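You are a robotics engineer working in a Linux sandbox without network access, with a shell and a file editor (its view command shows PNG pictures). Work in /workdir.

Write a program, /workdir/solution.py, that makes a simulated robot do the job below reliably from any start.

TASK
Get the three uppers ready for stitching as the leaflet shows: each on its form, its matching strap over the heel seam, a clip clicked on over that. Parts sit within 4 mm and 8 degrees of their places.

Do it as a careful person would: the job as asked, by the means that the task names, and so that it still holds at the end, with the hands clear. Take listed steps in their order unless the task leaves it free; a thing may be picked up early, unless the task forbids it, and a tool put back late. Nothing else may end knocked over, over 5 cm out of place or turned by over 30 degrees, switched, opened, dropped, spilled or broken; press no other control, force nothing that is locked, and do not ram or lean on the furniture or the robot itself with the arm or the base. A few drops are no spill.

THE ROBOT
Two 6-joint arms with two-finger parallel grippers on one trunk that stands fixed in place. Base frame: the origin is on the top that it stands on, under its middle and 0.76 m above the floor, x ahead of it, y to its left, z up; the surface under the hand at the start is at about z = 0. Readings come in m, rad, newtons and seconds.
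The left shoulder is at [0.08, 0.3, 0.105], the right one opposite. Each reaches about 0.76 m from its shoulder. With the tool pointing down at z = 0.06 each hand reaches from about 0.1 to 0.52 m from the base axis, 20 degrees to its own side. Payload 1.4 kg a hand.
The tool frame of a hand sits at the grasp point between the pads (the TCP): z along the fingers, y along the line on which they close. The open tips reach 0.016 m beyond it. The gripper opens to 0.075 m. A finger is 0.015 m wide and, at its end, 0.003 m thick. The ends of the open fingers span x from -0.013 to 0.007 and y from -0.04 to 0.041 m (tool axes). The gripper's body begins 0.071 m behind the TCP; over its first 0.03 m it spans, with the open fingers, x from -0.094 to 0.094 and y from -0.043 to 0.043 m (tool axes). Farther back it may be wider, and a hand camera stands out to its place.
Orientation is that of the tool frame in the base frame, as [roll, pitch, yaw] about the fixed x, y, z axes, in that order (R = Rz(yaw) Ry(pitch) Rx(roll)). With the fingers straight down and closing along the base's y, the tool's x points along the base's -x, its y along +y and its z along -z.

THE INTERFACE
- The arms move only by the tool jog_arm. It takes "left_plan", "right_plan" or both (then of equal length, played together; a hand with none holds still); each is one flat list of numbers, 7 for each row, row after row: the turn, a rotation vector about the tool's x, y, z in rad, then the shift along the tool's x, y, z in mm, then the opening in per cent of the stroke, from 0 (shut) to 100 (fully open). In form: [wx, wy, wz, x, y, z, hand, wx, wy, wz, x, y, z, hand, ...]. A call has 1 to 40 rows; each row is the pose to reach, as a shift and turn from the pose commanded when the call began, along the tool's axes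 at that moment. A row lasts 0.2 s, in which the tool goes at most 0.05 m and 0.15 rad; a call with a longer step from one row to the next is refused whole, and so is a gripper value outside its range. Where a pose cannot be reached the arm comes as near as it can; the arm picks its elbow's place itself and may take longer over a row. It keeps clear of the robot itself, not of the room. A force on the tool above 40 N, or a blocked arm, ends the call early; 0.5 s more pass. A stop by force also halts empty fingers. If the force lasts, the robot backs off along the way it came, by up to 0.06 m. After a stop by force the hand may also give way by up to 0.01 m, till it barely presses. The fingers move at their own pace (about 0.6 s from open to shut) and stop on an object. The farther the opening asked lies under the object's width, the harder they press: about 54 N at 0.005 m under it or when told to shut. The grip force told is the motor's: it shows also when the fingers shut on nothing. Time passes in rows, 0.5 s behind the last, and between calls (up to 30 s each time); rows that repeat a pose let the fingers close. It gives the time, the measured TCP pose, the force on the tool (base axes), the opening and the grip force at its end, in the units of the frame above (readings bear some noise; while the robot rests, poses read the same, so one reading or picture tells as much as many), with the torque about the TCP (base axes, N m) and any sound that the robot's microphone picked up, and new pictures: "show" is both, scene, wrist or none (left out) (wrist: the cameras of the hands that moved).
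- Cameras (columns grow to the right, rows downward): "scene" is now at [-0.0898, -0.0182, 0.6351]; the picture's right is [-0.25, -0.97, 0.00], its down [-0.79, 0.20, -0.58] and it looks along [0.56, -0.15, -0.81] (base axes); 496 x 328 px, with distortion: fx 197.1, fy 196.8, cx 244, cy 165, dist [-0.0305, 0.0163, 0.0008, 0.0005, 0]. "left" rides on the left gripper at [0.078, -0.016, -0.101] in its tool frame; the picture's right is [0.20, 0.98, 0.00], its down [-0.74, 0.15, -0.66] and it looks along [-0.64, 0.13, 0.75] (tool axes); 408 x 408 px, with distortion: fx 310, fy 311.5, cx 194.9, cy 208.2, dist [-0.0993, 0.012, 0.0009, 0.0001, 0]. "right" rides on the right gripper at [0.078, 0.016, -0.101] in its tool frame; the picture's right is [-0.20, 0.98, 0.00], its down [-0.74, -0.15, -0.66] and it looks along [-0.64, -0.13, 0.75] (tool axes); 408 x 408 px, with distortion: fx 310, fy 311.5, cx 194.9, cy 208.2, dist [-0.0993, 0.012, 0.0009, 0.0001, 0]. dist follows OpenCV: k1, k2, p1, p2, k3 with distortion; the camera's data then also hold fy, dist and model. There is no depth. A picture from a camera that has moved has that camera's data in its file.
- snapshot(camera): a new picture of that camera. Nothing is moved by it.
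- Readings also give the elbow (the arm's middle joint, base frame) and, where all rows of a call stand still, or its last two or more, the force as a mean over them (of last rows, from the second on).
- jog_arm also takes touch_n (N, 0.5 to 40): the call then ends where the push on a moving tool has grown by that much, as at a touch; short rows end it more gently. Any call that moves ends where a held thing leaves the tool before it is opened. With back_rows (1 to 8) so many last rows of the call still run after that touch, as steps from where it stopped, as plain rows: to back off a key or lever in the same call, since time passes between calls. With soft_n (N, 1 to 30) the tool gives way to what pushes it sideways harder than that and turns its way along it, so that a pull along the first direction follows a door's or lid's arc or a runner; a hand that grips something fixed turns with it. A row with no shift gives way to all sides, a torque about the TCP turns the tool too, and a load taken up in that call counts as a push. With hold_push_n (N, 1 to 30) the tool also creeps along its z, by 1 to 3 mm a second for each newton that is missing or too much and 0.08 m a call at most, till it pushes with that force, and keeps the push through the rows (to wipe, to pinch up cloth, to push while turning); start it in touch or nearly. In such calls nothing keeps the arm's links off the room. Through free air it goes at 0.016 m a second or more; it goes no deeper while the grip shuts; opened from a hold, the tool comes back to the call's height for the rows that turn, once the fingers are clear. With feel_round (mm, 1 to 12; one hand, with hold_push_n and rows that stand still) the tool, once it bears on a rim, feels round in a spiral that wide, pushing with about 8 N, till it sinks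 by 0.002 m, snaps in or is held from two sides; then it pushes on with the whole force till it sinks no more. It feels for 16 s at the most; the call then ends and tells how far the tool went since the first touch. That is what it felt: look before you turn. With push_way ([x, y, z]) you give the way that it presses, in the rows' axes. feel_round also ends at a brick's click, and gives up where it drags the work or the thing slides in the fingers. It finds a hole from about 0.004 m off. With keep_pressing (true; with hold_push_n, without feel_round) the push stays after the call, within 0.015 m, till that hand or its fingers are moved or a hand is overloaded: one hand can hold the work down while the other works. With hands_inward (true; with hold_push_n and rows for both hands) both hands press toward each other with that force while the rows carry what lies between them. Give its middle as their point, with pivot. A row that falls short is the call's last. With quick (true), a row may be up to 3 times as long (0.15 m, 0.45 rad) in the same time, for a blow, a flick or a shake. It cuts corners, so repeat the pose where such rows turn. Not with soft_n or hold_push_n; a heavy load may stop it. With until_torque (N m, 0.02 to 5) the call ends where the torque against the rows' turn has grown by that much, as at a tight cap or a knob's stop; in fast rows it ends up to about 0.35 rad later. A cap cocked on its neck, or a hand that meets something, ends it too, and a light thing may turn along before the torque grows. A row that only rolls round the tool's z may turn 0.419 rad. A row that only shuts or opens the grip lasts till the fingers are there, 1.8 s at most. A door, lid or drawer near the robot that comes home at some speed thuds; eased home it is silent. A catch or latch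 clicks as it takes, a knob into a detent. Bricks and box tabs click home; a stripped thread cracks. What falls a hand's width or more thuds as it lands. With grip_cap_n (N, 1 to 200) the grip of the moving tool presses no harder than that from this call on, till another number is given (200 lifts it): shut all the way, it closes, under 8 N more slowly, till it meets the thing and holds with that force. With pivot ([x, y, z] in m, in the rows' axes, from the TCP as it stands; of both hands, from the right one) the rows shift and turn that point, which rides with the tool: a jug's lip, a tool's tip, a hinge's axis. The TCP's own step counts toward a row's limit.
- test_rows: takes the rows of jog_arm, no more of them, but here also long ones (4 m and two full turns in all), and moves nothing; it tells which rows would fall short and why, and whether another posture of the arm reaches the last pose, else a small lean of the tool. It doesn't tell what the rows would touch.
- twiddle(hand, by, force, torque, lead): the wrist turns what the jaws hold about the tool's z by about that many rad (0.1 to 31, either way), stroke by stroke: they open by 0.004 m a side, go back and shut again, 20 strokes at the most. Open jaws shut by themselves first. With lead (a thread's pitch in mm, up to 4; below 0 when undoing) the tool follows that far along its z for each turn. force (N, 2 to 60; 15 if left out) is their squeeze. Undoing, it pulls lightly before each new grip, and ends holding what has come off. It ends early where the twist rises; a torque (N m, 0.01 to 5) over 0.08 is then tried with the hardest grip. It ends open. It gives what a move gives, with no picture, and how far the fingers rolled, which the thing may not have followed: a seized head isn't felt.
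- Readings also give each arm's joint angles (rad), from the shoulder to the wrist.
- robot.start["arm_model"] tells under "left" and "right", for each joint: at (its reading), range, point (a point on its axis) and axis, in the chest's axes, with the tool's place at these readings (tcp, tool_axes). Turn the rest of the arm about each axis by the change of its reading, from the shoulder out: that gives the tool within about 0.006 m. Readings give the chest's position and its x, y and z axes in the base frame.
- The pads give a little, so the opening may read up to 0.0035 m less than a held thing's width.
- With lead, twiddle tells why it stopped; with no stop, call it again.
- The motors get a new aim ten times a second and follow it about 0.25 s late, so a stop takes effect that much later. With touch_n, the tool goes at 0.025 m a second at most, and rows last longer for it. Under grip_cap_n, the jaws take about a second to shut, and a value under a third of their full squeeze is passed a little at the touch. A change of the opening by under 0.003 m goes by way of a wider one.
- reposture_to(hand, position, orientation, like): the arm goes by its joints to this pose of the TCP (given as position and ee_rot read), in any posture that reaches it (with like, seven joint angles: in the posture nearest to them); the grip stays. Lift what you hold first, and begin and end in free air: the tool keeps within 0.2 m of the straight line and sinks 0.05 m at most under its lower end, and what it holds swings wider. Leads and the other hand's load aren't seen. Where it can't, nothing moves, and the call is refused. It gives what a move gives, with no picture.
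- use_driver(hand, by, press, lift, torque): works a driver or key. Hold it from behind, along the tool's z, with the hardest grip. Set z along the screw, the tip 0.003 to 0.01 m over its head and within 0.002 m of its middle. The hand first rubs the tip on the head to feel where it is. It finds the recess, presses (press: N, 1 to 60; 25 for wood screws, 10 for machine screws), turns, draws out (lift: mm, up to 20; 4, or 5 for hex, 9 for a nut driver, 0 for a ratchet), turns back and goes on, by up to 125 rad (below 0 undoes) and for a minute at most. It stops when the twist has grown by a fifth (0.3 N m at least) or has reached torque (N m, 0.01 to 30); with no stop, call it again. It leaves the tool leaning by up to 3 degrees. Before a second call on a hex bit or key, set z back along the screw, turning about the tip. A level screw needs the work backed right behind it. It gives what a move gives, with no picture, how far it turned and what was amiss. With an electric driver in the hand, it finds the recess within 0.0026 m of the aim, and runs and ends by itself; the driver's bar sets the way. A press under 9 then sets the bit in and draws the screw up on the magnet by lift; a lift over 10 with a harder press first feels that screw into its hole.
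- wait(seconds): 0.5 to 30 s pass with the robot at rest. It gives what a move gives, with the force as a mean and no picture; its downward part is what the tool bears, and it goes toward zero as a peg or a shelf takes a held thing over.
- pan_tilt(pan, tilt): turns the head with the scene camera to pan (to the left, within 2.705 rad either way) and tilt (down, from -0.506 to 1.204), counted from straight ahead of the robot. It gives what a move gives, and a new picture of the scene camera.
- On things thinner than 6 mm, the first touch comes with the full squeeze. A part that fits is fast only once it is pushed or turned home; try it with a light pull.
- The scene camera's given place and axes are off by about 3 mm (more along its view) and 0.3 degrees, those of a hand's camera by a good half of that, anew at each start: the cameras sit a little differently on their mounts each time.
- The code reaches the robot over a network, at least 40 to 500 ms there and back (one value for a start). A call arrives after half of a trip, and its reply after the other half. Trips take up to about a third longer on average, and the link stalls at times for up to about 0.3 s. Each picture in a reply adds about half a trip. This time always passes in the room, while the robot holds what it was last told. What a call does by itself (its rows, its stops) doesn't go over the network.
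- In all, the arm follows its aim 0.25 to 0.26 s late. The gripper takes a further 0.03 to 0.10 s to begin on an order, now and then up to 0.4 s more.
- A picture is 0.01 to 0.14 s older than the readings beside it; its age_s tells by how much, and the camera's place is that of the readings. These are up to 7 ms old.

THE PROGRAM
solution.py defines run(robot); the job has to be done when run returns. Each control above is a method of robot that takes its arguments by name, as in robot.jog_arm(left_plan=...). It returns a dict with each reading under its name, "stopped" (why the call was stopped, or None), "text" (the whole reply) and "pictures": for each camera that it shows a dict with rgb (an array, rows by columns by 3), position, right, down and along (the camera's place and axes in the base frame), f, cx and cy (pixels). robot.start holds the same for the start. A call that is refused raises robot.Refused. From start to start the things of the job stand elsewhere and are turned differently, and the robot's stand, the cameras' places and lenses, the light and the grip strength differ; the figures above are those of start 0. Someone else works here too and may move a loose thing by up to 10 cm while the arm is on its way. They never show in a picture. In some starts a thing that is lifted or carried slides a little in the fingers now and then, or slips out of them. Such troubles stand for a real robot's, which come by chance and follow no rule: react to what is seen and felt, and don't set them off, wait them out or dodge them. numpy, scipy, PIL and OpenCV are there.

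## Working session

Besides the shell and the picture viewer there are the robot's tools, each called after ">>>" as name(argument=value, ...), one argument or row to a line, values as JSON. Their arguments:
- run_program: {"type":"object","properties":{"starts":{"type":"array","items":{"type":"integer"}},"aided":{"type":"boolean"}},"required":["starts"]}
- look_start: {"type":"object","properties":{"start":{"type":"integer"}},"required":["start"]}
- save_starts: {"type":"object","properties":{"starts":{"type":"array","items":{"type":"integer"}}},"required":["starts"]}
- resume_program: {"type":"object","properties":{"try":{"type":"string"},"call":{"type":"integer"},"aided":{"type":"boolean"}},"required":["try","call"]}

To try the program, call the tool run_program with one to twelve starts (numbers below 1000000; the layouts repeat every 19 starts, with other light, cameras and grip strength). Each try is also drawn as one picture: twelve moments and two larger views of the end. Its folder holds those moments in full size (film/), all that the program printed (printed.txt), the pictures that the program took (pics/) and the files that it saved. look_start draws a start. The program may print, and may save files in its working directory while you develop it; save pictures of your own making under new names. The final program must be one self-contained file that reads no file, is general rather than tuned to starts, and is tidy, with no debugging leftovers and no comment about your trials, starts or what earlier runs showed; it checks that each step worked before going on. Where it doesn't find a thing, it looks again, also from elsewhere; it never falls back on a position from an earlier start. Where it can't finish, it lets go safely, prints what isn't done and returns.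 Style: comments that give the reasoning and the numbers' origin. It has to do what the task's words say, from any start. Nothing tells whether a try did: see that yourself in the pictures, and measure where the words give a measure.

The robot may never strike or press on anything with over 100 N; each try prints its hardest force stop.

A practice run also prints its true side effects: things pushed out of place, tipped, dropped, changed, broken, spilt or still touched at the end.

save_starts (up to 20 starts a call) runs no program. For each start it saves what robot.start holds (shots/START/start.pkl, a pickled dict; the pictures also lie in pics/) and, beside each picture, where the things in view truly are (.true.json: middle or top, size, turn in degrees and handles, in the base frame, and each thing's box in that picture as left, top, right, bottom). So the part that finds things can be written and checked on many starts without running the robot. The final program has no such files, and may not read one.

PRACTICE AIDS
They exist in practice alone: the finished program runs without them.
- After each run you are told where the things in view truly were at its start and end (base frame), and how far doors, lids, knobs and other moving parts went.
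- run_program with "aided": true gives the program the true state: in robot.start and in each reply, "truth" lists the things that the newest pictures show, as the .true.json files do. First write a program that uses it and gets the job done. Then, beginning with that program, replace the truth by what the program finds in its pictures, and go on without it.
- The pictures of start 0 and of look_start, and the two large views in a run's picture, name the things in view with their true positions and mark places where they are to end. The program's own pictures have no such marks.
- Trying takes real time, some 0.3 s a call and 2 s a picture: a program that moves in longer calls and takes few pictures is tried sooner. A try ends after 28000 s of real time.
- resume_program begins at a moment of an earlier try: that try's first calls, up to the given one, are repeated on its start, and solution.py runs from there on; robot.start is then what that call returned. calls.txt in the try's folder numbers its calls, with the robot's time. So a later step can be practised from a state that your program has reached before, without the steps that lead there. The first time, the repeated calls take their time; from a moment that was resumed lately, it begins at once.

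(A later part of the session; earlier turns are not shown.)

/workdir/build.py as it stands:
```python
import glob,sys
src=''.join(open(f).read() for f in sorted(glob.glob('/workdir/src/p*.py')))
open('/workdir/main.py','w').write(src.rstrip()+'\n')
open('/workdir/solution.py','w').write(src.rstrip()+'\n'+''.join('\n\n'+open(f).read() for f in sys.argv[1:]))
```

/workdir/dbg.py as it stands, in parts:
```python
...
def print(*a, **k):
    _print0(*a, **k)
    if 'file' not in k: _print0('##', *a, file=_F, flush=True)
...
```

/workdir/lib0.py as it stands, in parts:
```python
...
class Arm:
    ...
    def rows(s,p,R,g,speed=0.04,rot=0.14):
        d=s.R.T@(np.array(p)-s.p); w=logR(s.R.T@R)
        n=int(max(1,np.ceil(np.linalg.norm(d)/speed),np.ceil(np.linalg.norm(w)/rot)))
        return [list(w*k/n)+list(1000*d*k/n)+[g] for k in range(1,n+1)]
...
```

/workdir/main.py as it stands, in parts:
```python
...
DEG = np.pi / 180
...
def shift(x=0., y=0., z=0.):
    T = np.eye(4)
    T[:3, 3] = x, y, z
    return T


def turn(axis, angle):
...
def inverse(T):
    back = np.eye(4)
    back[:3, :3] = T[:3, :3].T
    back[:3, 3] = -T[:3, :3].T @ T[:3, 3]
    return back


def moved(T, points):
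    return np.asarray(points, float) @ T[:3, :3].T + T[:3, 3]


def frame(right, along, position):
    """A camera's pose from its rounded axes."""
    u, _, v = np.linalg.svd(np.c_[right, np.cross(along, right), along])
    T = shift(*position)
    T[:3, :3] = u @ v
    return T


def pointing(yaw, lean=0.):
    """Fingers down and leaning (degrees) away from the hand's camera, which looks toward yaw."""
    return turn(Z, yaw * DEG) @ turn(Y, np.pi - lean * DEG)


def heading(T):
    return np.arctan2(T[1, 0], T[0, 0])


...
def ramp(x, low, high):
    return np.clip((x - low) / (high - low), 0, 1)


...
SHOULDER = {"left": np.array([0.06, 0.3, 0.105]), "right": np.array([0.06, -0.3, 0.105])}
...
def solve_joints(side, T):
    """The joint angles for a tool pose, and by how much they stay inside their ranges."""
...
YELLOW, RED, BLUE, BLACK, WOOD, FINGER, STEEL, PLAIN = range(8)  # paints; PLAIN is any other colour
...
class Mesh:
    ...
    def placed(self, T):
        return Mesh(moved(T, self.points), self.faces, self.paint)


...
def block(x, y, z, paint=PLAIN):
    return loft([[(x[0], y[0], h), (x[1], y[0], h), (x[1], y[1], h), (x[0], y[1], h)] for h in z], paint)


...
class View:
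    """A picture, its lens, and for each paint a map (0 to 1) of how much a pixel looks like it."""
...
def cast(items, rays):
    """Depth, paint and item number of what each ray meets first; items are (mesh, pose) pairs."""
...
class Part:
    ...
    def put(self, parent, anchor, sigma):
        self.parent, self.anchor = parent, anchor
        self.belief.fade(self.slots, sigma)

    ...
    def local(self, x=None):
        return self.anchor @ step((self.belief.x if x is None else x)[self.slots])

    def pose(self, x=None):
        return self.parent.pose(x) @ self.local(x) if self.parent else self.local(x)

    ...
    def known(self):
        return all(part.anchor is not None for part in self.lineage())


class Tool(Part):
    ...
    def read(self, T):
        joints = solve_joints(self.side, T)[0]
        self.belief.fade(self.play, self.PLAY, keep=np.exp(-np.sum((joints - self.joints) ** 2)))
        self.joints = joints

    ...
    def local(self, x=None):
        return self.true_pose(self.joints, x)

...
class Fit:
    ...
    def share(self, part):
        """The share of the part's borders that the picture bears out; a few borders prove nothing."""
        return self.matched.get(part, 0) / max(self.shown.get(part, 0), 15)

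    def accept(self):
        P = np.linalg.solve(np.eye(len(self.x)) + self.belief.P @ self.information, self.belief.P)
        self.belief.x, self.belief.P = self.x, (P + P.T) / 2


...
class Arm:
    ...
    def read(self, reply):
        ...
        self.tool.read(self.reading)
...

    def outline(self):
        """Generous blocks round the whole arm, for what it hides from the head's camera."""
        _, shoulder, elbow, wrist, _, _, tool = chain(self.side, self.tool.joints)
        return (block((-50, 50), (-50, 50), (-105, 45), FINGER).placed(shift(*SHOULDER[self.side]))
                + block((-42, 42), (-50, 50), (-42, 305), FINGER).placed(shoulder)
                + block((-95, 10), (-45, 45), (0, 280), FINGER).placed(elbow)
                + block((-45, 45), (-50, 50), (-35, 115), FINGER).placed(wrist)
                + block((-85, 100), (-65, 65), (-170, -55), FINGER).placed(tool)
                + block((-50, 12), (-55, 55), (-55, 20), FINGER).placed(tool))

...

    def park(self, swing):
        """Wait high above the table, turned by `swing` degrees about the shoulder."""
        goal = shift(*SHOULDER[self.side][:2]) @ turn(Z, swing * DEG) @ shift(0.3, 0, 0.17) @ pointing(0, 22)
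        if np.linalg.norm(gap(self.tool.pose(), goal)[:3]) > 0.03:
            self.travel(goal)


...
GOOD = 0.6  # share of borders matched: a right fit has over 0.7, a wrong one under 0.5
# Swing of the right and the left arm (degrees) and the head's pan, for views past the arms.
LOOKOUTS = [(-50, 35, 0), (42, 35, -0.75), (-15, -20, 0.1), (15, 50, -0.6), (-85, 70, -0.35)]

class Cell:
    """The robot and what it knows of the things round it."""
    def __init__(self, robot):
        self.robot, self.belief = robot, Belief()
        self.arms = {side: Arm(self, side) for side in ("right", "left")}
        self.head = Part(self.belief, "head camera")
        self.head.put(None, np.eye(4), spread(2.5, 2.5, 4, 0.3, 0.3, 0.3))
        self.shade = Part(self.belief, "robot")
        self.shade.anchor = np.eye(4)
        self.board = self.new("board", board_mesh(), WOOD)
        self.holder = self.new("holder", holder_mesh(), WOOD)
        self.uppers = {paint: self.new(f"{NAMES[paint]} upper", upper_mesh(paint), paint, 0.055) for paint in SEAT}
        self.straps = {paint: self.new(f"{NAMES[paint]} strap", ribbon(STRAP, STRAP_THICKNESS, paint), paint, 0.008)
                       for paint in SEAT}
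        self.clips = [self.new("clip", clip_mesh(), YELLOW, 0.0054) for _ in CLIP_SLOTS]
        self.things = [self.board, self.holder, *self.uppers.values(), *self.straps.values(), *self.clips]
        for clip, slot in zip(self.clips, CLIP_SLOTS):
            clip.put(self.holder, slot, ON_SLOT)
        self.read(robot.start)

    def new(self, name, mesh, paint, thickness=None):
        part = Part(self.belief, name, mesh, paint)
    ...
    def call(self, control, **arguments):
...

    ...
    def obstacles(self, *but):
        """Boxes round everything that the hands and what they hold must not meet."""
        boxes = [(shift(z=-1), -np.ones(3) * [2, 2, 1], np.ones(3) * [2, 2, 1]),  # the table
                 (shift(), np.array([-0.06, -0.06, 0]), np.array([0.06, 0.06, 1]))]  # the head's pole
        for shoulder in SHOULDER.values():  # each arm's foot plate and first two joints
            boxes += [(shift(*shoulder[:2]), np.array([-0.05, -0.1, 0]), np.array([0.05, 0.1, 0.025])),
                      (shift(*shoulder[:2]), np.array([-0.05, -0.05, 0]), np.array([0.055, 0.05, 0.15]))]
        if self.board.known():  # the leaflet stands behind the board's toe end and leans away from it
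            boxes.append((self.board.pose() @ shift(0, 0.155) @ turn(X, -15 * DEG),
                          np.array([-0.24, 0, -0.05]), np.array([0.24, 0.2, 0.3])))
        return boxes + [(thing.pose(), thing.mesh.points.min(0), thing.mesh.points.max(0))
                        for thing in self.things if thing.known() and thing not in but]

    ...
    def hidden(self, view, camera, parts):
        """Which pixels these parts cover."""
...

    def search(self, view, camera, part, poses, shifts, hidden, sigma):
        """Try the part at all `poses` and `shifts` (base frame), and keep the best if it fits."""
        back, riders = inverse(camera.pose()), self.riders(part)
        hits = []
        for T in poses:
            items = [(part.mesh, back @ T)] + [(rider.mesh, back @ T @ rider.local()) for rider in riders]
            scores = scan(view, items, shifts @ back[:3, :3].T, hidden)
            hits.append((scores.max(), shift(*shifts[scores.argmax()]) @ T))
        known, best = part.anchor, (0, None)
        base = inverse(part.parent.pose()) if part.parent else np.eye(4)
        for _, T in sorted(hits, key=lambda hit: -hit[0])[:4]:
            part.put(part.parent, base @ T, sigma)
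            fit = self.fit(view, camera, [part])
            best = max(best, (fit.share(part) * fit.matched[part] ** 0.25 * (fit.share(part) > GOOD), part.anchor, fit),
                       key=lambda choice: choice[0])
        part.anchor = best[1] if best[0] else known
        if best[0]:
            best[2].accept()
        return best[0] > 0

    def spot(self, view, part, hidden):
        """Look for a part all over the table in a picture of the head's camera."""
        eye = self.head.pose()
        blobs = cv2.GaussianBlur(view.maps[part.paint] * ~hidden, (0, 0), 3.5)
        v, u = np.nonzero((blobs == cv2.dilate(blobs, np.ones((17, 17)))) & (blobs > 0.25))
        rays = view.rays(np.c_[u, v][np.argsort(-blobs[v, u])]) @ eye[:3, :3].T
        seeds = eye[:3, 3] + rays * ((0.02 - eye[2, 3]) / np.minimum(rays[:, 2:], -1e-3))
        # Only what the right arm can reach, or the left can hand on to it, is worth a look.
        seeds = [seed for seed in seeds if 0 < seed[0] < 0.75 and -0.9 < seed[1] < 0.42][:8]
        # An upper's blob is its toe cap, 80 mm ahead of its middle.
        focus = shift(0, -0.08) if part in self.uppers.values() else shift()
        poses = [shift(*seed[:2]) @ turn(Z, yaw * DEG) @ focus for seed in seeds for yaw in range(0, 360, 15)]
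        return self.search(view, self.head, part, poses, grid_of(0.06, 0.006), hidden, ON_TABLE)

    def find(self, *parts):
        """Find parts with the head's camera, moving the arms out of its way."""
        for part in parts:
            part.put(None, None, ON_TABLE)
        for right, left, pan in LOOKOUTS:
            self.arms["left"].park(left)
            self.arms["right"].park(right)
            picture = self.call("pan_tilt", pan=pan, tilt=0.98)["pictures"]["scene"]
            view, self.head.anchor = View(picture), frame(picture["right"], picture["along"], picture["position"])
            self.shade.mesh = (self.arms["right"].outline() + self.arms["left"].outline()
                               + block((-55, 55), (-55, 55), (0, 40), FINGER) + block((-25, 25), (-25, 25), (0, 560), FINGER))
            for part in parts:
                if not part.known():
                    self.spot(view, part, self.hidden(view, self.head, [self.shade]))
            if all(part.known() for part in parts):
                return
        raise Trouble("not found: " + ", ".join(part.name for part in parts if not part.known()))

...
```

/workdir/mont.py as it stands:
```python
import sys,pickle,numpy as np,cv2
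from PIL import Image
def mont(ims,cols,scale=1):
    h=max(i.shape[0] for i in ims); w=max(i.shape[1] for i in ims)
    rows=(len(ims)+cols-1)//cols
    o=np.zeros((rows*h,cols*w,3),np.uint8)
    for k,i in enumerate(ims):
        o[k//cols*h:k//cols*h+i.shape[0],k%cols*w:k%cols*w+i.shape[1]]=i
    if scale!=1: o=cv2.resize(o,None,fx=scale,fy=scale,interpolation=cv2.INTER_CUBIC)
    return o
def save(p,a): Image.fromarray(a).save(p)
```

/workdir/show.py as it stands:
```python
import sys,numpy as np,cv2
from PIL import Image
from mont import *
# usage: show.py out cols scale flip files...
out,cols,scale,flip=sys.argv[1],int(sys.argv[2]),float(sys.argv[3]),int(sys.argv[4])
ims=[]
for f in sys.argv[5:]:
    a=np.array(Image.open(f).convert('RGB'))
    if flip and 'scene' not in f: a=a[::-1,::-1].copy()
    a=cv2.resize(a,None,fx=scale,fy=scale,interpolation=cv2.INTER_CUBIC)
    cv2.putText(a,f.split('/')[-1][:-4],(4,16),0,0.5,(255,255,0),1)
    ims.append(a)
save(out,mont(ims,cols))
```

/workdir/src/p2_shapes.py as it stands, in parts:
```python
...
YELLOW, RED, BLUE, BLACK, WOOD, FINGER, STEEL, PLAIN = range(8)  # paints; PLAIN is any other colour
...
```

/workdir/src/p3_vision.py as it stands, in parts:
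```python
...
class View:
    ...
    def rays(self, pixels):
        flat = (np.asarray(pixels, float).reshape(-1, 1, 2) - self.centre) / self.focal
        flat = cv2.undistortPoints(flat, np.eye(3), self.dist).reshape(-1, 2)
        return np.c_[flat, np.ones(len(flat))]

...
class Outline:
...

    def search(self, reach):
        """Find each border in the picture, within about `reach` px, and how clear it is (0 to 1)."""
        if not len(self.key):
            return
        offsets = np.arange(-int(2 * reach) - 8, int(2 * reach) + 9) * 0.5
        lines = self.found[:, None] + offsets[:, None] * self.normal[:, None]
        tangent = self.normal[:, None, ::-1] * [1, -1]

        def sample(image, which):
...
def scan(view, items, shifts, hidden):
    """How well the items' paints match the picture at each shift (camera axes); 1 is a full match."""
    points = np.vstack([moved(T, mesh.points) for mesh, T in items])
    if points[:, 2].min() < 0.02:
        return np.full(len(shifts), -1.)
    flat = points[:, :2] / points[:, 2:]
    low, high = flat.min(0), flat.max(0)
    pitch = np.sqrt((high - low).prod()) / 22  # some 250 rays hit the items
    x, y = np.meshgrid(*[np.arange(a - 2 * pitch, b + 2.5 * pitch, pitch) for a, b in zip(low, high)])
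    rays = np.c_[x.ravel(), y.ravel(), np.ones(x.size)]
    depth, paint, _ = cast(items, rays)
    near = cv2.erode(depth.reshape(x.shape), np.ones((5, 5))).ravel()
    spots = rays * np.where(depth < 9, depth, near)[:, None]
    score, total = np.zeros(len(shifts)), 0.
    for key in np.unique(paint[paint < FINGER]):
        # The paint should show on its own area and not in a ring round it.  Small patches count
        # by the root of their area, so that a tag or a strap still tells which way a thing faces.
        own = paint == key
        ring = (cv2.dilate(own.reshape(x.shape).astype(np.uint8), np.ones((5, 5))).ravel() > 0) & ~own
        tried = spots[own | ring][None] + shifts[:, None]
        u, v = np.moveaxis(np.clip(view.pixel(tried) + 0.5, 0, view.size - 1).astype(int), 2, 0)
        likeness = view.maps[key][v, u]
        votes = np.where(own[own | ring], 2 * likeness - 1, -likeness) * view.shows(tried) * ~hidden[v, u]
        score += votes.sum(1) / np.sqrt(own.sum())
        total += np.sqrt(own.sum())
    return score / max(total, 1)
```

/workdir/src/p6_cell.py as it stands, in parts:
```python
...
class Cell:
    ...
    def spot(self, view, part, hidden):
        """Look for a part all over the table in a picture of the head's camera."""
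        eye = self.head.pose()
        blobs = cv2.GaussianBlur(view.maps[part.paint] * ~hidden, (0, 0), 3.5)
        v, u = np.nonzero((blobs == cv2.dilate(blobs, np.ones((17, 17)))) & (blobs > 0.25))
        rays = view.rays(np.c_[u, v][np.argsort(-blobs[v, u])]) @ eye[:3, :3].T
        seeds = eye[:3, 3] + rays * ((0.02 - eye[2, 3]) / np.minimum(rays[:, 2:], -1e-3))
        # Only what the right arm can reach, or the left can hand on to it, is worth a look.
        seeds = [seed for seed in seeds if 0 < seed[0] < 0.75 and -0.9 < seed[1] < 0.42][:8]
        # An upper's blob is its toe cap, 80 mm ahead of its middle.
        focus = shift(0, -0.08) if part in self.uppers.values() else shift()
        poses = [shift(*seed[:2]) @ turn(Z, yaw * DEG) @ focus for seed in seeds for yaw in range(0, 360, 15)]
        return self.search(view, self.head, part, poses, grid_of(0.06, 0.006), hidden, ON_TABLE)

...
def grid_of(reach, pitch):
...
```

```bash
cd /workdir; python3 show.py v/a.png 3 1.1 0 $(ls runs/007_start7/pics/*scene.png | tail -5) $(ls runs/007_start14/pics/*scene.png | tail -5 | head -2) $(ls runs/007_start0/pics/*scene.png | tail -2); grep -v '^c' runs/007_start7/trace.txt | cut -c1-40 | tr '\n' ' '; grep END runs/007_start1/trace.txt
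```

```text
  fit1 c3 board:75/78 cam [-0.   0.8  1.   fit2 c3 board:23/64 cam [ 0.6 -0.   2.   fit3 c3 board:79/81 cam [ 0.   1.2  0.   fit4 c3 board:26/62 cam [ 0.5 -1.1  2.   fit5 c3 holder:0/0 cam [0. 0. 0. 0. 0.   fit6 c3 holder:0/0 cam [0. 0. 0. 0. 0.   fit7 c3 holder:3/3 cam [ 0.6 -0.1  0.1   fit8 c3 holder:0/2 cam [0. 0. 0. 0. 0.   fit9 c3 red upper:20/24 cam [ 0.5  0.    fit10 c3 red upper:14/23 cam [ 0.1 -0.   fit11 c3 red upper:12/25 cam [ 0.5  0.   fit12 c3 red upper:2/16 cam [ 0.4  0.2   fit13 c3 black upper:0/0 cam [0. 0. 0.   fit14 c3 black upper:0/0 cam [0. 0. 0.   fit15 c3 black upper:0/0 cam [0. 0. 0.   fit16 c3 black upper:0/0 cam [0. 0. 0.   fit17 c3 blue upper:36/40 cam [ 0.3  0   fit18 c3 blue upper:0/0 cam [0. 0. 0.    fit19 c3 blue upper:0/0 cam [0. 0. 0.    fit20 c3 blue upper:0/0 cam [0. 0. 0.    fit21 c5 holder:0/0 cam [0. 0. 0. 0. 0   fit22 c5 holder:0/0 cam [0. 0. 0. 0. 0   fit23 c5 holder:0/0 cam [0. 0. 0. 0. 0   fit24 c5 holder:0/2 cam [0. 0. 0. 0. 0   fit25 c5 black upper:5/5 cam [ 0.4 -0.   fit26 c5 black upper:5/5 cam [ 0.8 -0.   fit27 c5 black upper:0/0 cam [0. 0. 0.   fit28 c5 black upper:0/0 cam [0. 0. 0.   fit29 c8 holder:0/0 cam [0. 0. 0. 0. 0   fit30 c8 holder:0/0 cam [0. 0. 0. 0. 0   fit31 c8 holder:0/0 cam [0. 0. 0. 0. 0   fit32 c8 holder:0/0 cam [0. 0. 0. 0. 0   fit33 c8 black upper:0/0 cam [0. 0. 0.   fit34 c8 black upper:0/0 cam [0. 0. 0.   fit35 c8 black upper:0/0 cam [0. 0. 0.   fit36 c8 black upper:0/0 cam [0. 0. 0.   fit37 c11 holder:0/0 cam [0. 0. 0. 0.    fit38 c11 holder:0/0 cam [0. 0. 0. 0.    fit39 c11 holder:0/0 cam [0. 0. 0. 0.    fit40 c11 holder:3/3 cam [-0.   0.2 -0   fit41 c11 black upper:1/5 cam [ 0.4 -0   fit42 c11 black upper:4/5 cam [ 0.5 -0   fit43 c11 black upper:1/5 cam [-0.1  0   fit44 c11 black upper:0/0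 cam [0. 0. 0   fit45 c14 holder:5/11 cam [ 0.2 -0.4 -   fit46 c14 holder:2/5 cam [-0.1  0.   0   fit47 c14 holder:0/1 cam [-0.  -0.1 -0   fit48 c14 holder:2/5 cam [-0.6 -0.   0   fit49 c14 black upper:1/2 cam [-0.1  0   fit50 c14 black upper:1/4 cam [ 0.2 -0   fit51 c14 black upper:4/7 cam [-0.7 -0   fit52 c14 black upper:2/6 cam [ 0.1 -0 ## Traceback (most recent call last):   File "solution.py", line 999, in run     try: _run0(robot)          ~~~~~^^^^^^^   File "solution.py", line 956, in run     cell.find(cell.board, cell.holder, *     ~~~~~~~~~^^^^^^^^^^^^^^^^^^^^^^^^^^^   File "solution.py", line 931, in find     raise Trouble("not found: " + ", ".j <run_path>.Trouble: not found: holder, b  END board [ 338.8 -236.6    0. ] -90.2 N END red upper [ 400.9 -530.4   -0. ] -14 END blue upper [200.4 188.4   0. ] 0.9 N arm [0. 0. 0. 0. 0. 0. 0. 0. 0.] ## calls 14 cpu 91 time 109.4 END board [ 345.5 -327.2   -0. ] -90.2 None
END holder [283.3 397.9  -0. ] -179.8 None
END red upper [ 471.9 -677.8    0. ] -14.9 None
END black upper [354.6 -69.9   0. ] -89.5 None
END blue upper [197.5 122.1   0. ] 59.2 None
END clip [330.2 423.4  39.8] -179.8 holder
END clip [283.2 423.3  39.8] -179.8 holder
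END clip [236.2 423.1  39.8] -179.8 holder
```

View /workdir/v/a.png

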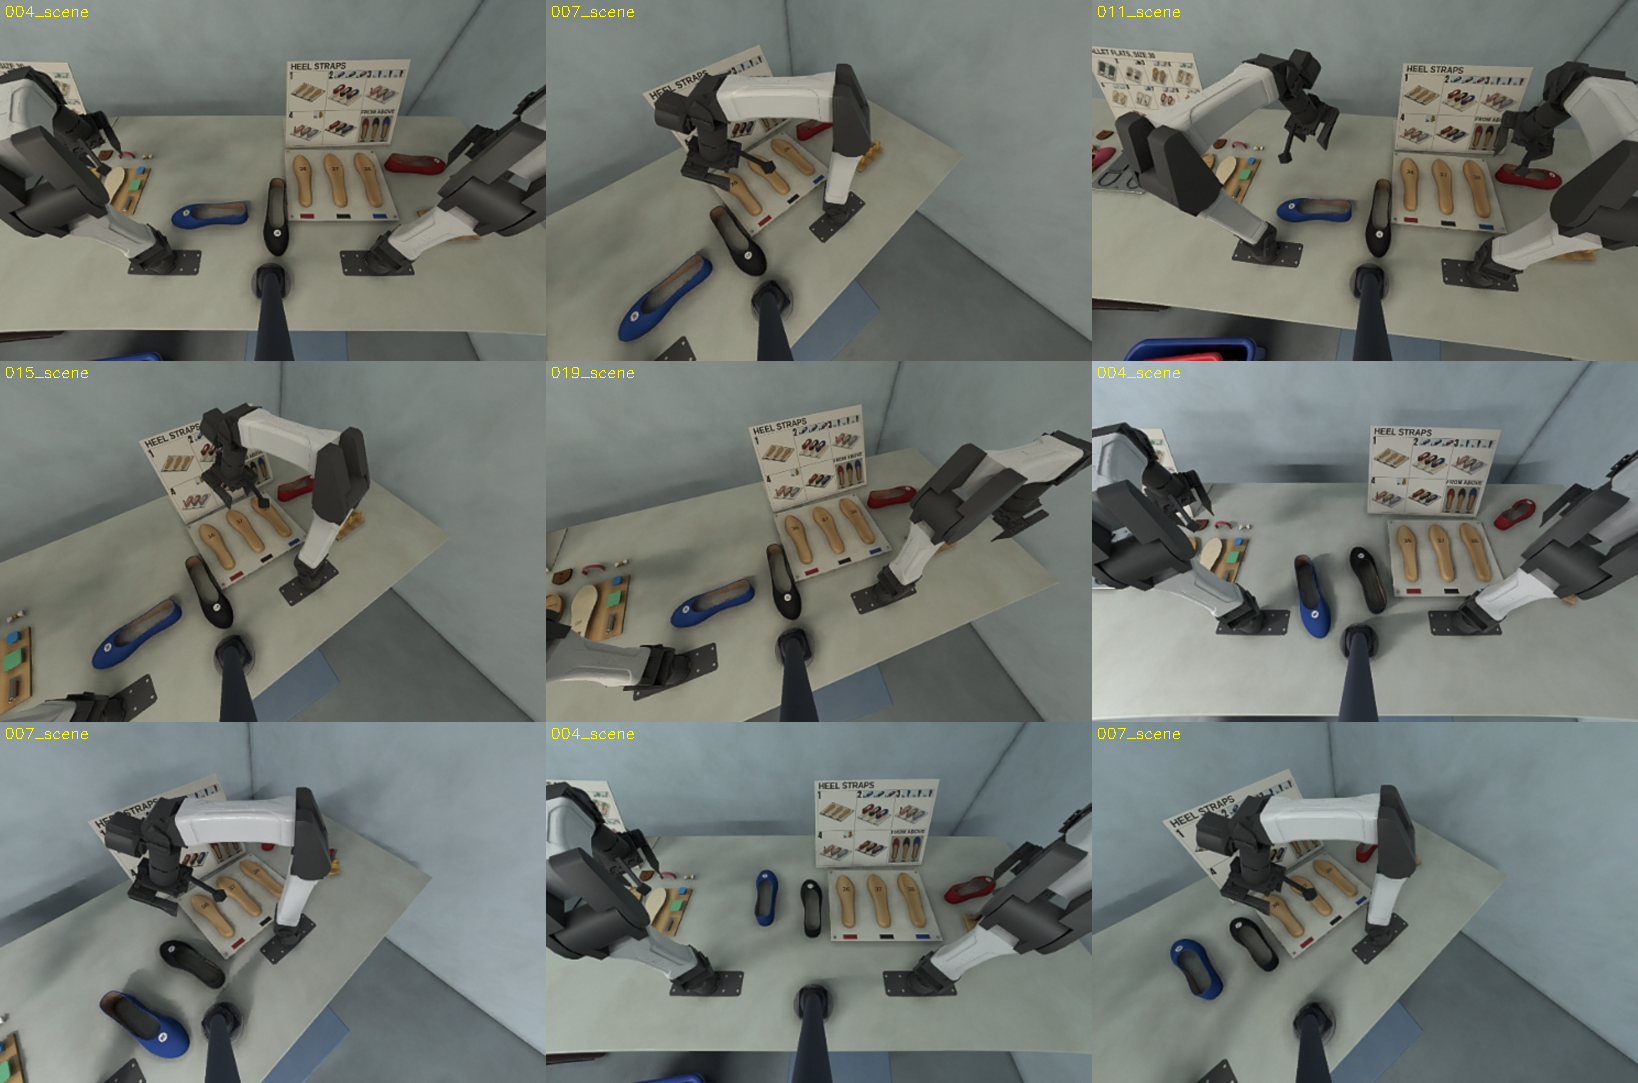

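```bash
cd /workdir; cat > t2.py <<'E'
from main import *
import pickle,dev
from mont import *
class R: pass
start,log=pickle.load(open('runs/007_start7/log.pkl','rb')); r=R(); r.start=start; c=Cell(r); ims=[]
def shade(c): return c.arms["right"].outline()+c.arms["left"].outline()+block((-45,45),(-45,45),(0,40),FINGER)
for ctl,k,rep in log:
    if ctl=='pan_tilt' and len(ims)<4:
        c.read(rep); p=rep['pictures']['scene']; v=View(p); c.head.anchor=frame(p['right'],p['along'],p['position']); c.shade.mesh=shade(c)
        h=c.hidden(v,c.head,[c.shade]); im=dev.up(p['rgb'],1.5); h=cv2.resize(h.astype(np.uint8),im.shape[1::-1]); im[h!=cv2.erode(h,np.ones((3,3)))]=(0,255,0); ims.append(im)
save('v/a.png',mont(ims,2))
eye=c.head.pose(); eye=frame([-0.68,-0.73,0],[0.41,-0.38,-0.83],eye[:3,3]); xs=np.arange(0.6,0.04,-0.04); ys=np.arange(-0.3,-0.81,-0.025)
P=np.array([(x,y,0.03) for x in xs for y in ys]); Q=moved(inverse(eye),P); rows=[]
for sw,rad,z in [(-50,.3,.17),(-70,.3,.17),(50,.45,.17),(55,.52,.14),(75,.45,.17),(0,.3,.13)]:
    T=shift(.06,-.3)@turn(Z,sw*DEG)@shift(rad,0,z)@pointing(0,22); a=c.arms['right']; a.tool.joints,m=solve_joints('right',T); print(sw,rad,a.tool.joints.round(2),round(m,2))
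    d=cast([(a.outline(),inverse(eye))],Q/Q[:,2:])[0]; rows.append([''.join('#' if u else '.' for u in l) for l in (d<Q[:,2]).reshape(len(xs),-1)])
for x,l in zip(xs,zip(*rows)): print(f'{x:.2f}',*l)
E
python3 t2.py
```

```text
-50 0.3 [-0.87 -0.07  1.72  1.11  0.    0.  ] 0.43
-70 0.3 [-1.22 -0.07  1.72  1.11  0.    0.  ] 0.43
50 0.45 [ 0.87  0.57  0.91  1.28 -0.   -0.  ] 0.26
55 0.52 [ 0.96  1.02  0.24  1.49 -0.   -0.  ] -0.25
75 0.45 [ 1.31  0.57  0.91  1.28 -0.    0.  ] 0.26
0 0.3 [ 0.   -0.08  1.89  0.95 -0.    0.  ] 0.58
0.60 ..................... ..................... #######.............. ..................... ####................. .####################
0.56 ...................## ..................... #######.............. ..................... ####................. .####################
0.52 .................#### ....................# #######.............. ..................... ###.................. #####################
0.48 ...............###### ..................### #######.............. ..................... ###.................. #####################
0.44 ..............####### ..............####### ######............... ..................... ###.................. #####################
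0.40 ............######### ...........########## ######............... ..................... ###.................. #####################
0.36 ..........########### ..........########### ######............... ..................... ###.................. #####################
0.32 .........############ ........############# ######............... ..................... ###.................. .......##############
0.28 .......############## ......############### #####................ #.................... ###.................. ......###############
0.24 ......############### .....################ #####................ ##................... ####................. ....#################
0.20 ....################. ...################## #####................ ###.................. ####................. ..###################
0.16 ##################... ###################.. ######............... ######............... ######............... #################....
0.12 ##############....... ############......... ######............... ######............... ######............... ############.........
0.08 #########............ ########............. ######............... ######............... ######............... #######..............
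```

View /workdir/v/a.png

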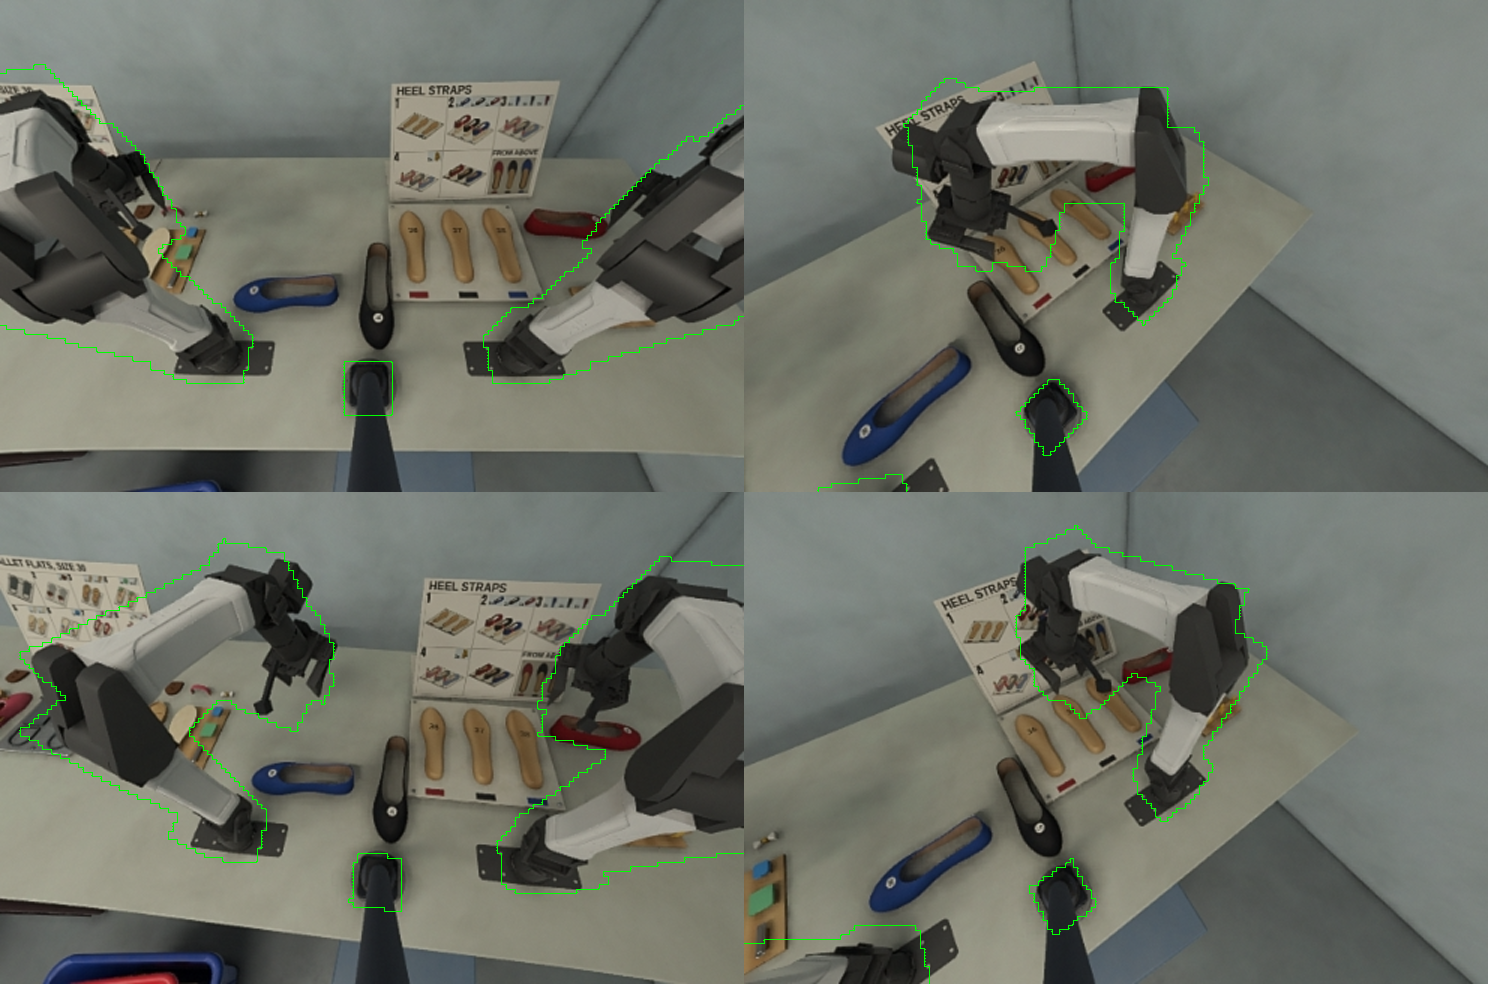

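```bash
cd /workdir/src; python3 - <<'E'
p='p5_motion.py'; s=open(p).read()
s=s.replace("block((-45, 45), (-50, 50), (-35, 115), FINGER).placed(wrist)","block((-90, 45), (-50, 50), (-35, 115), FINGER).placed(wrist)")
s=s.replace('''    def park(self, swing):
        """Wait high above the table, turned by `swing` degrees about the shoulder."""''','''    def park(self, swing, reach=0.3):
        """Wait high above the table, turned by `swing` degrees about the shoulder."""''').replace("shift(0.3, 0, 0.17)","shift(reach, 0, 0.17)")
open(p,'w').write(s)
p='p3_vision.py'; s=open(p).read()
s=s.replace('''        flat = cv2.undistortPoints(flat, np.eye(3), self.dist).reshape(-1, 2)
        return np.c_[flat, np.ones(len(flat))]''','''        flat = cv2.undistortPoints(flat, np.eye(3), self.dist) if len(flat) else flat
        return np.c_[flat.reshape(-1, 2), np.ones(len(flat))]''')
open(p,'w').write(s)
p='p6_cell.py'; s=open(p).read()
a=s.index("    def search("); b=s.index("    def spot(")
s=s[:a]+'''    def search(self, view, camera, part, poses, shifts, hidden, sigma):
        """Try the part at all `poses` and `shifts` (base frame); keep the best if it is convincing."""
        riders = self.riders(part)

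        def match(T, offsets, x=None):
            back = inverse(camera.pose(x))
            items = [(part.mesh, back @ T)] + [(rider.mesh, back @ T @ rider.local()) for rider in riders]
            scores = scan(view, items, offsets @ back[:3, :3].T, hidden)
            return scores.max(), shift(*offsets[scores.argmax()]) @ T

        before, rated = part.anchor, []
        base = inverse(part.parent.pose()) if part.parent else np.eye(4)
        for area, T in sorted((match(T, shifts) for T in poses), key=lambda hit: -hit[0])[:5]:
            if area > 0.1:
                part.put(part.parent, base @ T, sigma)
                fit = self.fit(view, camera, [part])
                area = match(part.pose(fit.x), np.zeros((1, 3)), fit.x)[0]
                self.rated.append((round(area, 2), round(fit.share(part), 2), fit.shown[part], part.pose(fit.x)))
                if fit.share(part) > GOOD and area > 0.3:
                    rated.append((area * fit.share(part), part.anchor, fit))
        part.anchor = before
        if rated:
            _, part.anchor, fit = max(rated, key=lambda choice: choice[0])
            fit.accept()
        return bool(rated)

'''+s[b:]
a=s.index("        for right, left, pan in LOOKOUTS"); b=s.index("            for part in parts:\n                if not part.known()")
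s=s[:a]+'''        for right, left, pan in LOOKOUTS:
            self.arms["left"].park(*left)
            self.arms["right"].park(*right)
            view, hidden = self.overview(self.call("pan_tilt", pan=pan, tilt=0.98)["pictures"]["scene"])
'''+s[b:].replace("self.spot(view, part, self.hidden(view, self.head, [self.shade]))","self.spot(view, part, hidden)")
s=s.replace('''    def find(self''','''    def overview(self, picture):
        """A picture of the head's camera, and the pixels that the robot covers in it."""
        view, self.head.anchor = View(picture), frame(picture["right"], picture["along"], picture["position"])
        foot = block((-45, 45), (-45, 45), (0, 40), FINGER)  # of the head's pole, which slants backward
        self.shade.mesh = foot + self.arms["right"].outline() + self.arms["left"].outline()
        return view, self.hidden(view, self.head, [self.shade])

    def find(self''')
s=s.replace('''# Swing of the right and the left arm (degrees) and the head's pan, for views past the arms.
LOOKOUTS = [(-50, 35, 0), (42, 35, -0.75), (-15, -20, 0.1), (15, 50, -0.6), (-85, 70, -0.35)]''','''# Swing (degrees) and reach of the right and the left arm, and the head's pan, for views past the arms.
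LOOKOUTS = [((-50, 0.3), (35, 0.3), 0), ((50, 0.45), (35, 0.3), -0.7),
            ((-75, 0.42), (70, 0.42), 0.15), ((70, 0.45), (70, 0.42), -0.95)]''')
s=s.replace("        self.read(robot.start)\n","        self.read(robot.start)\n        self.rated = []\n")
s=s.replace("(shift(), np.array([-0.06, -0.06, 0]), np.array([0.06, 0.06, 1]))]  # the head's pole","(shift(), np.array([-0.3, -0.045, 0]), np.array([0.045, 0.045, 1]))]  # the head's pole")
open(p,'w').write(s)
E
cd ..; python3 build.py dbg.py; cat > t3.py <<'E'
from main import *
import pickle,json,sys,time
class R: pass
TN={'holder':'strap holder','red upper':'red moulded upper','black upper':'black moulded upper','blue upper':'blue moulded upper'}
for s in map(int,sys.argv[1:]):
    r=R(); r.start=pickle.load(open(f'shots/{s}/start.pkl','rb')); c=Cell(r); v,h=c.overview(r.start['pictures']['scene']); out=[]; t0=time.time()
    tr={t['name']:t for t in json.load(open(f'shots/{s}/pics/000_scene.true.json'))['things']}
    for p in [c.board,c.holder,*c.uppers.values()]:
        c.rated=[]; ok=c.spot(v,p,h); t=tr.get(TN.get(p.name))
        if p is c.board: t=dict(centre=np.array(tr['leaflet']['centre'])-[.255,.012,0],yaw=-90)
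        def good(T): return t is not None and np.linalg.norm(T[:2,3]-t['centre'][:2])<(0.07 if p is c.board else 0.015) and abs((heading(T)/DEG-t['yaw']+180)%360-180)<10
        tp=max([x[:3] for x in c.rated if good(x[3])],default=None); fp=max([x[:3] for x in c.rated if not good(x[3])],default=None,key=lambda x:x[0]*x[1])
        f=lambda x:'-'.ljust(12) if x is None else f'{x[0]:.2f},{x[1]:.2f},{x[2]:<2}'
        out.append(f"{p.name[:3]}{'+' if ok and good(p.pose()) else '!' if ok else ' '} {f(tp)}/{f(fp)}")
    print(s,'|'.join(out),round(time.time()-t0),flush=True)
E
export OMP_NUM_THREADS=1; python3 t3.py 0 1 2 3 4 5 6 7 8 > v/o1 & python3 t3.py 9 10 11 12 13 14 15 16 17 18 > v/o2; wait; cat v/o1 v/o2
```

```text
0 boa+ 0.49,1.00,68/0.22,0.73,41|hol  -           /-           |red  -           /-           |bla  -           /-           |blu  -           /-            28
1 boa+ 0.41,1.00,56/0.15,0.30,60|hol! -           /0.33,1.00,30|red  0.13,0.27,4 /0.08,0.27,7 |bla  -           /-           |blu+ 0.55,0.99,70/-            30
2 boa+ 0.31,0.98,47/0.06,0.51,51|hol+ 0.36,1.00,33/0.32,0.94,34|red  0.17,0.40,8 /0.14,0.40,9 |bla  -           /-           |blu+ 0.33,0.94,54/-            27
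3 boa+ 0.49,1.00,73/0.16,0.71,42|hol  -           /0.04,0.13,2 |red  0.14,0.60,10/0.10,0.40,9 |bla  -           /-           |blu+ 0.51,0.94,52/-            32
4 boa+ 0.52,0.99,90/0.24,0.74,53|hol  0.21,0.97,29/0.10,0.00,0 |red  -           /-           |bla  -           /-           |blu  -           /-            30
5 boa+ 0.52,0.99,92/0.23,0.72,53|hol  0.25,1.00,19/0.27,0.74,19|red  -           /-           |bla  -           /-           |blu  0.26,0.94,35/-            29
6 boa+ 0.61,1.00,58/0.11,0.70,33|hol  -           /0.13,0.00,0 |red  -           /-           |bla  -           /-           |blu  -           /-            29
7 boa+ 0.46,1.00,67/0.15,0.40,62|hol  0.19,0.60,9 /0.11,0.00,0 |red  -           /-           |bla  -           /-           |blu+ 0.38,0.95,61/-            31
8 boa+ 0.42,1.00,72/0.18,0.32,71|hol  0.22,0.96,28/0.16,0.97,29|red  -           /-           |bla  -           /-           |blu  0.21,0.98,40/-            30
9 boa+ 0.48,1.00,98/0.20,0.74,58|hol  -           /-           |red  -           /-           |bla  -           /-           |blu+ 0.33,0.97,61/-            33
10 boa+ 0.45,1.00,98/0.17,0.78,58|hol  0.21,1.00,21/-           |red  0.23,0.93,15/0.19,0.33,18|bla  -           /-           |blu  0.13,0.85,39/-            31
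11 boa+ 0.40,0.98,45/-           |hol! -           /0.35,0.81,32|red  -           /-           |bla  -           /-           |blu+ 0.41,0.77,31/-            31
12 boa+ 0.53,1.00,88/0.21,0.74,50|hol  0.28,1.00,25/0.09,0.00,0 |red  -           /-           |bla  -           /-           |blu+ 0.56,0.95,56/-            32
13 boa+ 0.48,1.00,94/0.22,0.73,56|hol+ 0.36,1.00,28/0.15,0.00,0 |red  -           /-           |bla  -           /-           |blu+ 0.42,0.94,63/-            31
14 boa+ 0.43,1.00,58/-           |hol  0.08,0.89,19/-           |red  -           /-           |bla  -           /-           |blu+ 0.39,0.92,38/-            31
15 boa+ 0.41,1.00,65/0.18,0.75,40|hol  0.02,0.33,11/0.08,0.33,12|red  -           /0.13,0.33,5 |bla  -           /-           |blu+ 0.32,0.86,35/-            29
16 boa+ 0.56,1.00,88/0.27,0.74,53|hol  0.20,0.94,17/0.08,0.50,16|red  -           /-           |bla  -           /-           |blu+ 0.43,0.95,57/-            32
17 boa+ 0.44,1.00,76/0.18,0.72,43|hol  0.16,1.00,18/0.07,0.00,0 |red  -           /-           |bla  -           /-           |blu  -           /-            30
18 boa+ 0.44,0.98,48/-0.08,0.60,52|hol  -           /0.14,0.33,13|red  0.09,0.13,2 /0.05,0.20,3 |bla  -           /-           |blu  -           /-            29
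```

```bash
cd /workdir; cat > t4.py <<'E'
from main import *
import pickle,dev
from mont import *
class R: pass
ims=[]
for s in (0,13):
    r=R(); r.start=pickle.load(open(f'shots/{s}/start.pkl','rb')); c=Cell(r); v,h=c.overview(r.start['pictures']['scene'])
    a=v.rgb.astype(np.uint8).copy(); a[h]=a[h]//2+np.array([0,60,0],np.uint8)
    m=lambda *k:(np.dstack([v.maps[i] for i in k])*255).astype(np.uint8)
    ims+=[dev.up(x[90:230,120:440],2.4) for x in (a,m(RED,YELLOW,BLUE),m(BLACK,WOOD,BLACK))]
save('v/a.png',mont([ims[i] for i in(0,3,1,4,2,5)],2))
E
python3 t4.py
```

```text
(no output)
```

View /workdir/v/a.png

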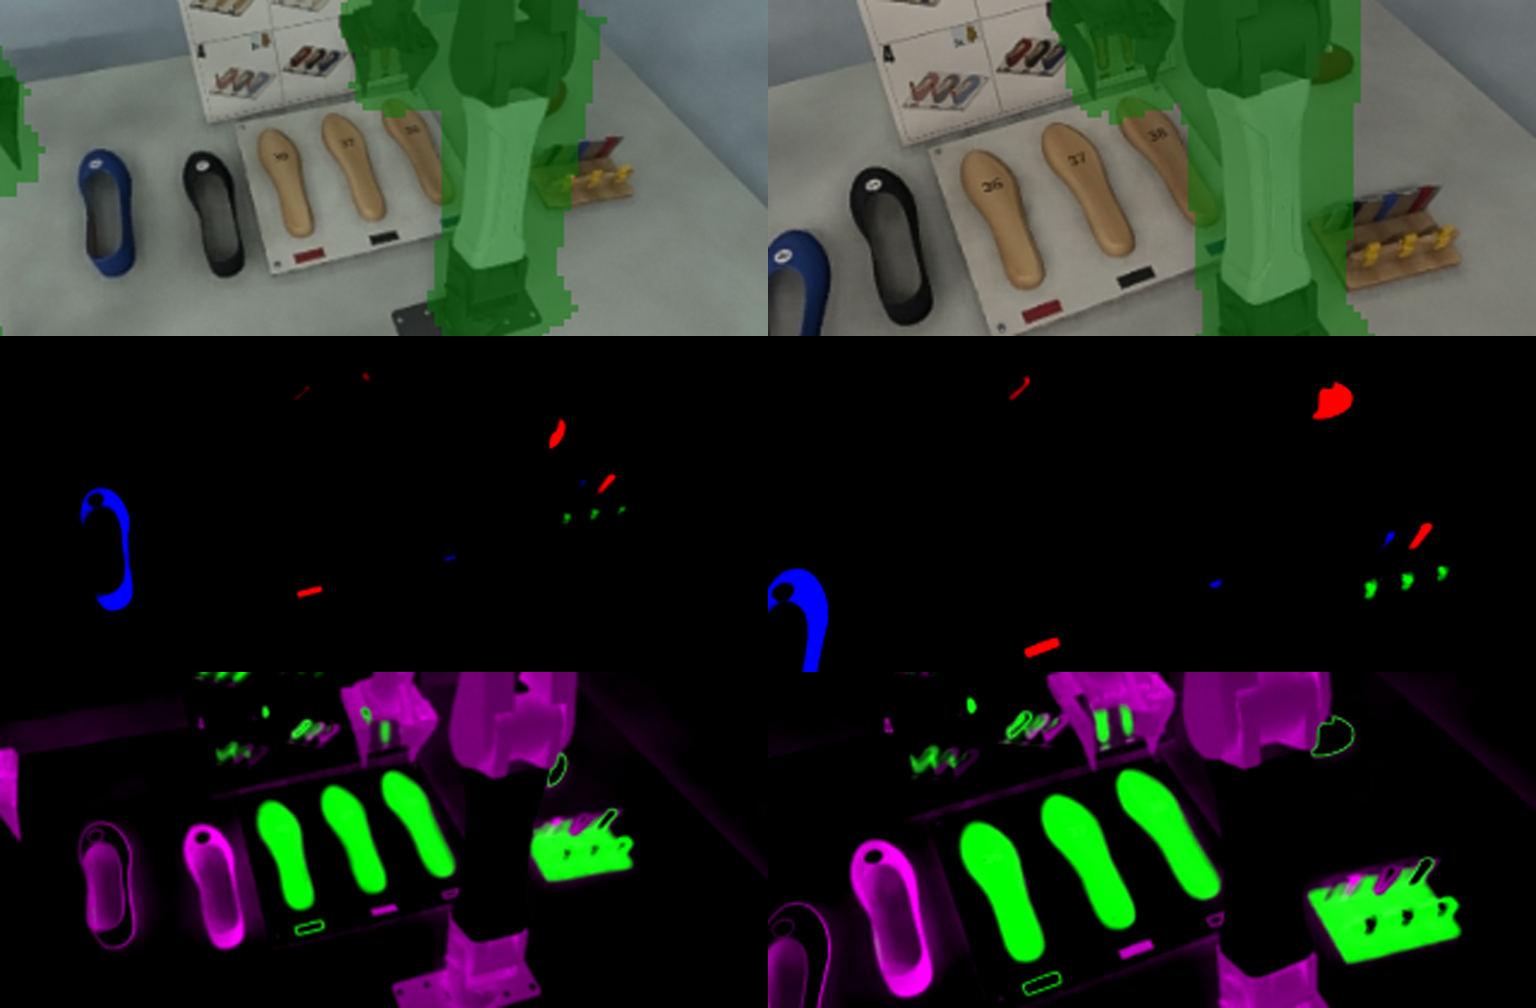

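```bash
cd /workdir/src; python3 - <<'E'
p='p3_vision.py'; s=open(p).read()
s=s.replace('''        ring = (cv2.dilate(own.reshape(x.shape).astype(np.uint8), np.ones((5, 5))).ravel() > 0) & ~own
''','''        ring = cv2.dilate(own.reshape(x.shape).astype(np.uint8), np.ones((5, 5))).ravel() > 0
        ring &= ~own & (paint != STEEL)
''')
s=s.replace("        likeness = view.maps[key][v, u]\n","        likeness = ramp(view.maps[key], 0.4, 0.7)[v, u]  # shadows reach 0.45 in the map of black\n")
s=s.replace("votes = np.where(own[own | ring], 2 * likeness - 1, -likeness)","votes = np.where(own[own | ring], 1.5 * likeness - 0.5, -likeness)")
open(p,'w').write(s)
p='p6_cell.py'; s=open(p).read()
a=s.index("        # Only what the right arm can reach"); b=s.index("        poses = [shift(*seed")
s=s[:a]+'''        # Board and holder must be within the right arm's reach; the left can hand uppers on to it.
        # An upper's blob is its toe cap, 80 mm ahead of its middle.
        reach, focus = (0.82, shift(0, -0.08)) if part in self.uppers.values() else (0.6, shift())
        seeds = [seed for seed in seeds if seed[0] > -0.05 and np.linalg.norm(seed - SHOULDER["right"]) < reach][:6]
'''+s[b:]
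s=s.replace("grid_of(0.06, 0.006)","grid_of(0.049, 0.007)")
open(p,'w').write(s)
E
cd ..; python3 build.py dbg.py; export OMP_NUM_THREADS=1; python3 t3.py 0 1 2 3 4 5 6 7 8 > v/o1 & python3 t3.py 9 10 11 12 13 14 15 16 17 18 > v/o2; wait; cat v/o1 v/o2 | sed 's/  */ /g'
```

```text
0 boa+ 0.58,1.00,68/0.32,0.76,41|hol 0.20,0.93,15/0.16,0.67,11|red - /- |bla+ 0.42,0.91,22/- |blu+ 0.38,0.83,30/- 13
1 boa+ 0.46,1.00,57/0.39,0.32,60|hol! - /0.51,1.00,30|red 0.14,0.20,3 /0.11,0.27,6 |bla+ 0.68,1.00,30/- |blu+ 0.67,0.99,72/0.23,0.25,57 14
2 boa+ 0.35,0.98,46/0.20,0.53,53|hol+ 0.56,1.00,34/0.55,0.97,34|red 0.21,0.47,9 /0.16,0.40,9 |bla+ 0.45,0.94,32/0.05,0.30,20|blu+ 0.50,0.94,54/0.14,0.35,60 13
3 boa+ 0.63,1.00,71/0.24,0.71,41|hol - /0.21,0.94,17|red 0.22,0.33,11/0.12,0.40,8 |bla+ 0.48,0.93,28/- |blu+ 0.62,1.00,50/- 14
4 boa+ 0.66,0.99,90/0.31,0.72,53|hol+ 0.39,0.97,29/0.38,0.93,30|red - /- |bla - /0.34,0.27,22|blu+ 0.65,0.98,41/- 14
5 boa+ 0.65,0.99,92/0.29,0.76,50|hol+ 0.38,0.90,21/0.40,0.74,19|red - /- |bla - /0.36,0.23,22|blu+ 0.44,0.94,36/- 14
6 boa+ 0.68,1.00,61/0.23,0.71,31|hol - /0.20,0.40,6 |red - /- |bla+ 0.57,0.92,25/- |blu+ 0.51,0.91,46/- 12
7 boa+ 0.58,1.00,66/0.25,0.37,59|hol! 0.34,0.67,10/0.37,0.67,13|red - /- |bla+ 0.65,0.89,18/0.28,0.58,26|blu+ 0.52,0.97,62/0.23,0.56,25 13
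8 boa+ 0.54,1.00,71/0.32,0.34,71|hol! 0.35,0.97,30/0.39,0.96,27|red - /- |bla+ 0.50,0.92,25/0.06,0.20,25|blu+ 0.42,0.97,38/- 13
9 boa+ 0.61,1.00,97/0.30,0.74,58|hol - /0.14,0.00,0 |red - /- |bla+ 0.49,0.94,33/- |blu+ 0.50,0.93,61/- 12
10 boa+ 0.52,1.00,99/0.28,0.75,57|hol+ 0.36,1.00,20/0.19,0.88,17|red 0.26,0.93,15/0.15,0.29,17|bla+ 0.51,0.88,33/- |blu+ 0.32,0.84,38/- 15
11 boa+ 0.48,0.98,48/0.08,0.41,82|hol! - /0.56,0.97,31|red! - /0.49,1.00,23|bla - /0.23,0.23,26|blu! - /0.61,0.71,31 15
12 boa+ 0.68,1.00,86/0.30,0.77,53|hol+ 0.43,0.96,25/0.28,0.83,30|red - /- |bla+ 0.53,0.86,28/0.11,0.29,17|blu+ 0.68,0.95,55/0.25,0.34,62 15
13 boa+ 0.56,1.00,94/0.30,0.73,56|hol+ 0.52,1.00,28/0.39,0.90,30|red - /- |bla+ 0.59,0.94,36/- |blu+ 0.57,0.94,64/- 13
14 boa+ 0.60,1.00,57/0.15,0.39,61|hol+ 0.32,0.89,19/0.30,0.44,18|red - /- |bla - /0.33,0.27,22|blu+ 0.56,0.90,39/0.10,0.26,27 13
15 boa+ 0.55,1.00,66/0.27,0.74,39|hol 0.28,0.47,7 /0.30,0.40,12|red 0.11,0.33,5 /0.14,0.27,4 |bla+ 0.49,0.96,24/- |blu+ 0.52,0.85,34/- 13
16 boa+ 0.67,1.00,89/0.36,0.74,53|hol 0.29,0.94,17/0.24,0.80,14|red - /- |bla+ 0.45,0.90,31/- |blu+ 0.59,0.98,58/0.05,0.20,25 13
17 boa+ 0.48,1.00,75/0.26,0.73,44|hol 0.30,1.00,18/0.23,0.73,15|red - /- |bla+ 0.45,0.92,24/- |blu+ 0.44,0.93,43/- 13
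18 boa+ 0.52,1.00,47/0.17,0.56,52|hol - /0.25,0.40,8 |red - /0.03,0.27,5 |bla - /0.33,0.31,16|blu+ 0.44,0.94,50/- 12
```

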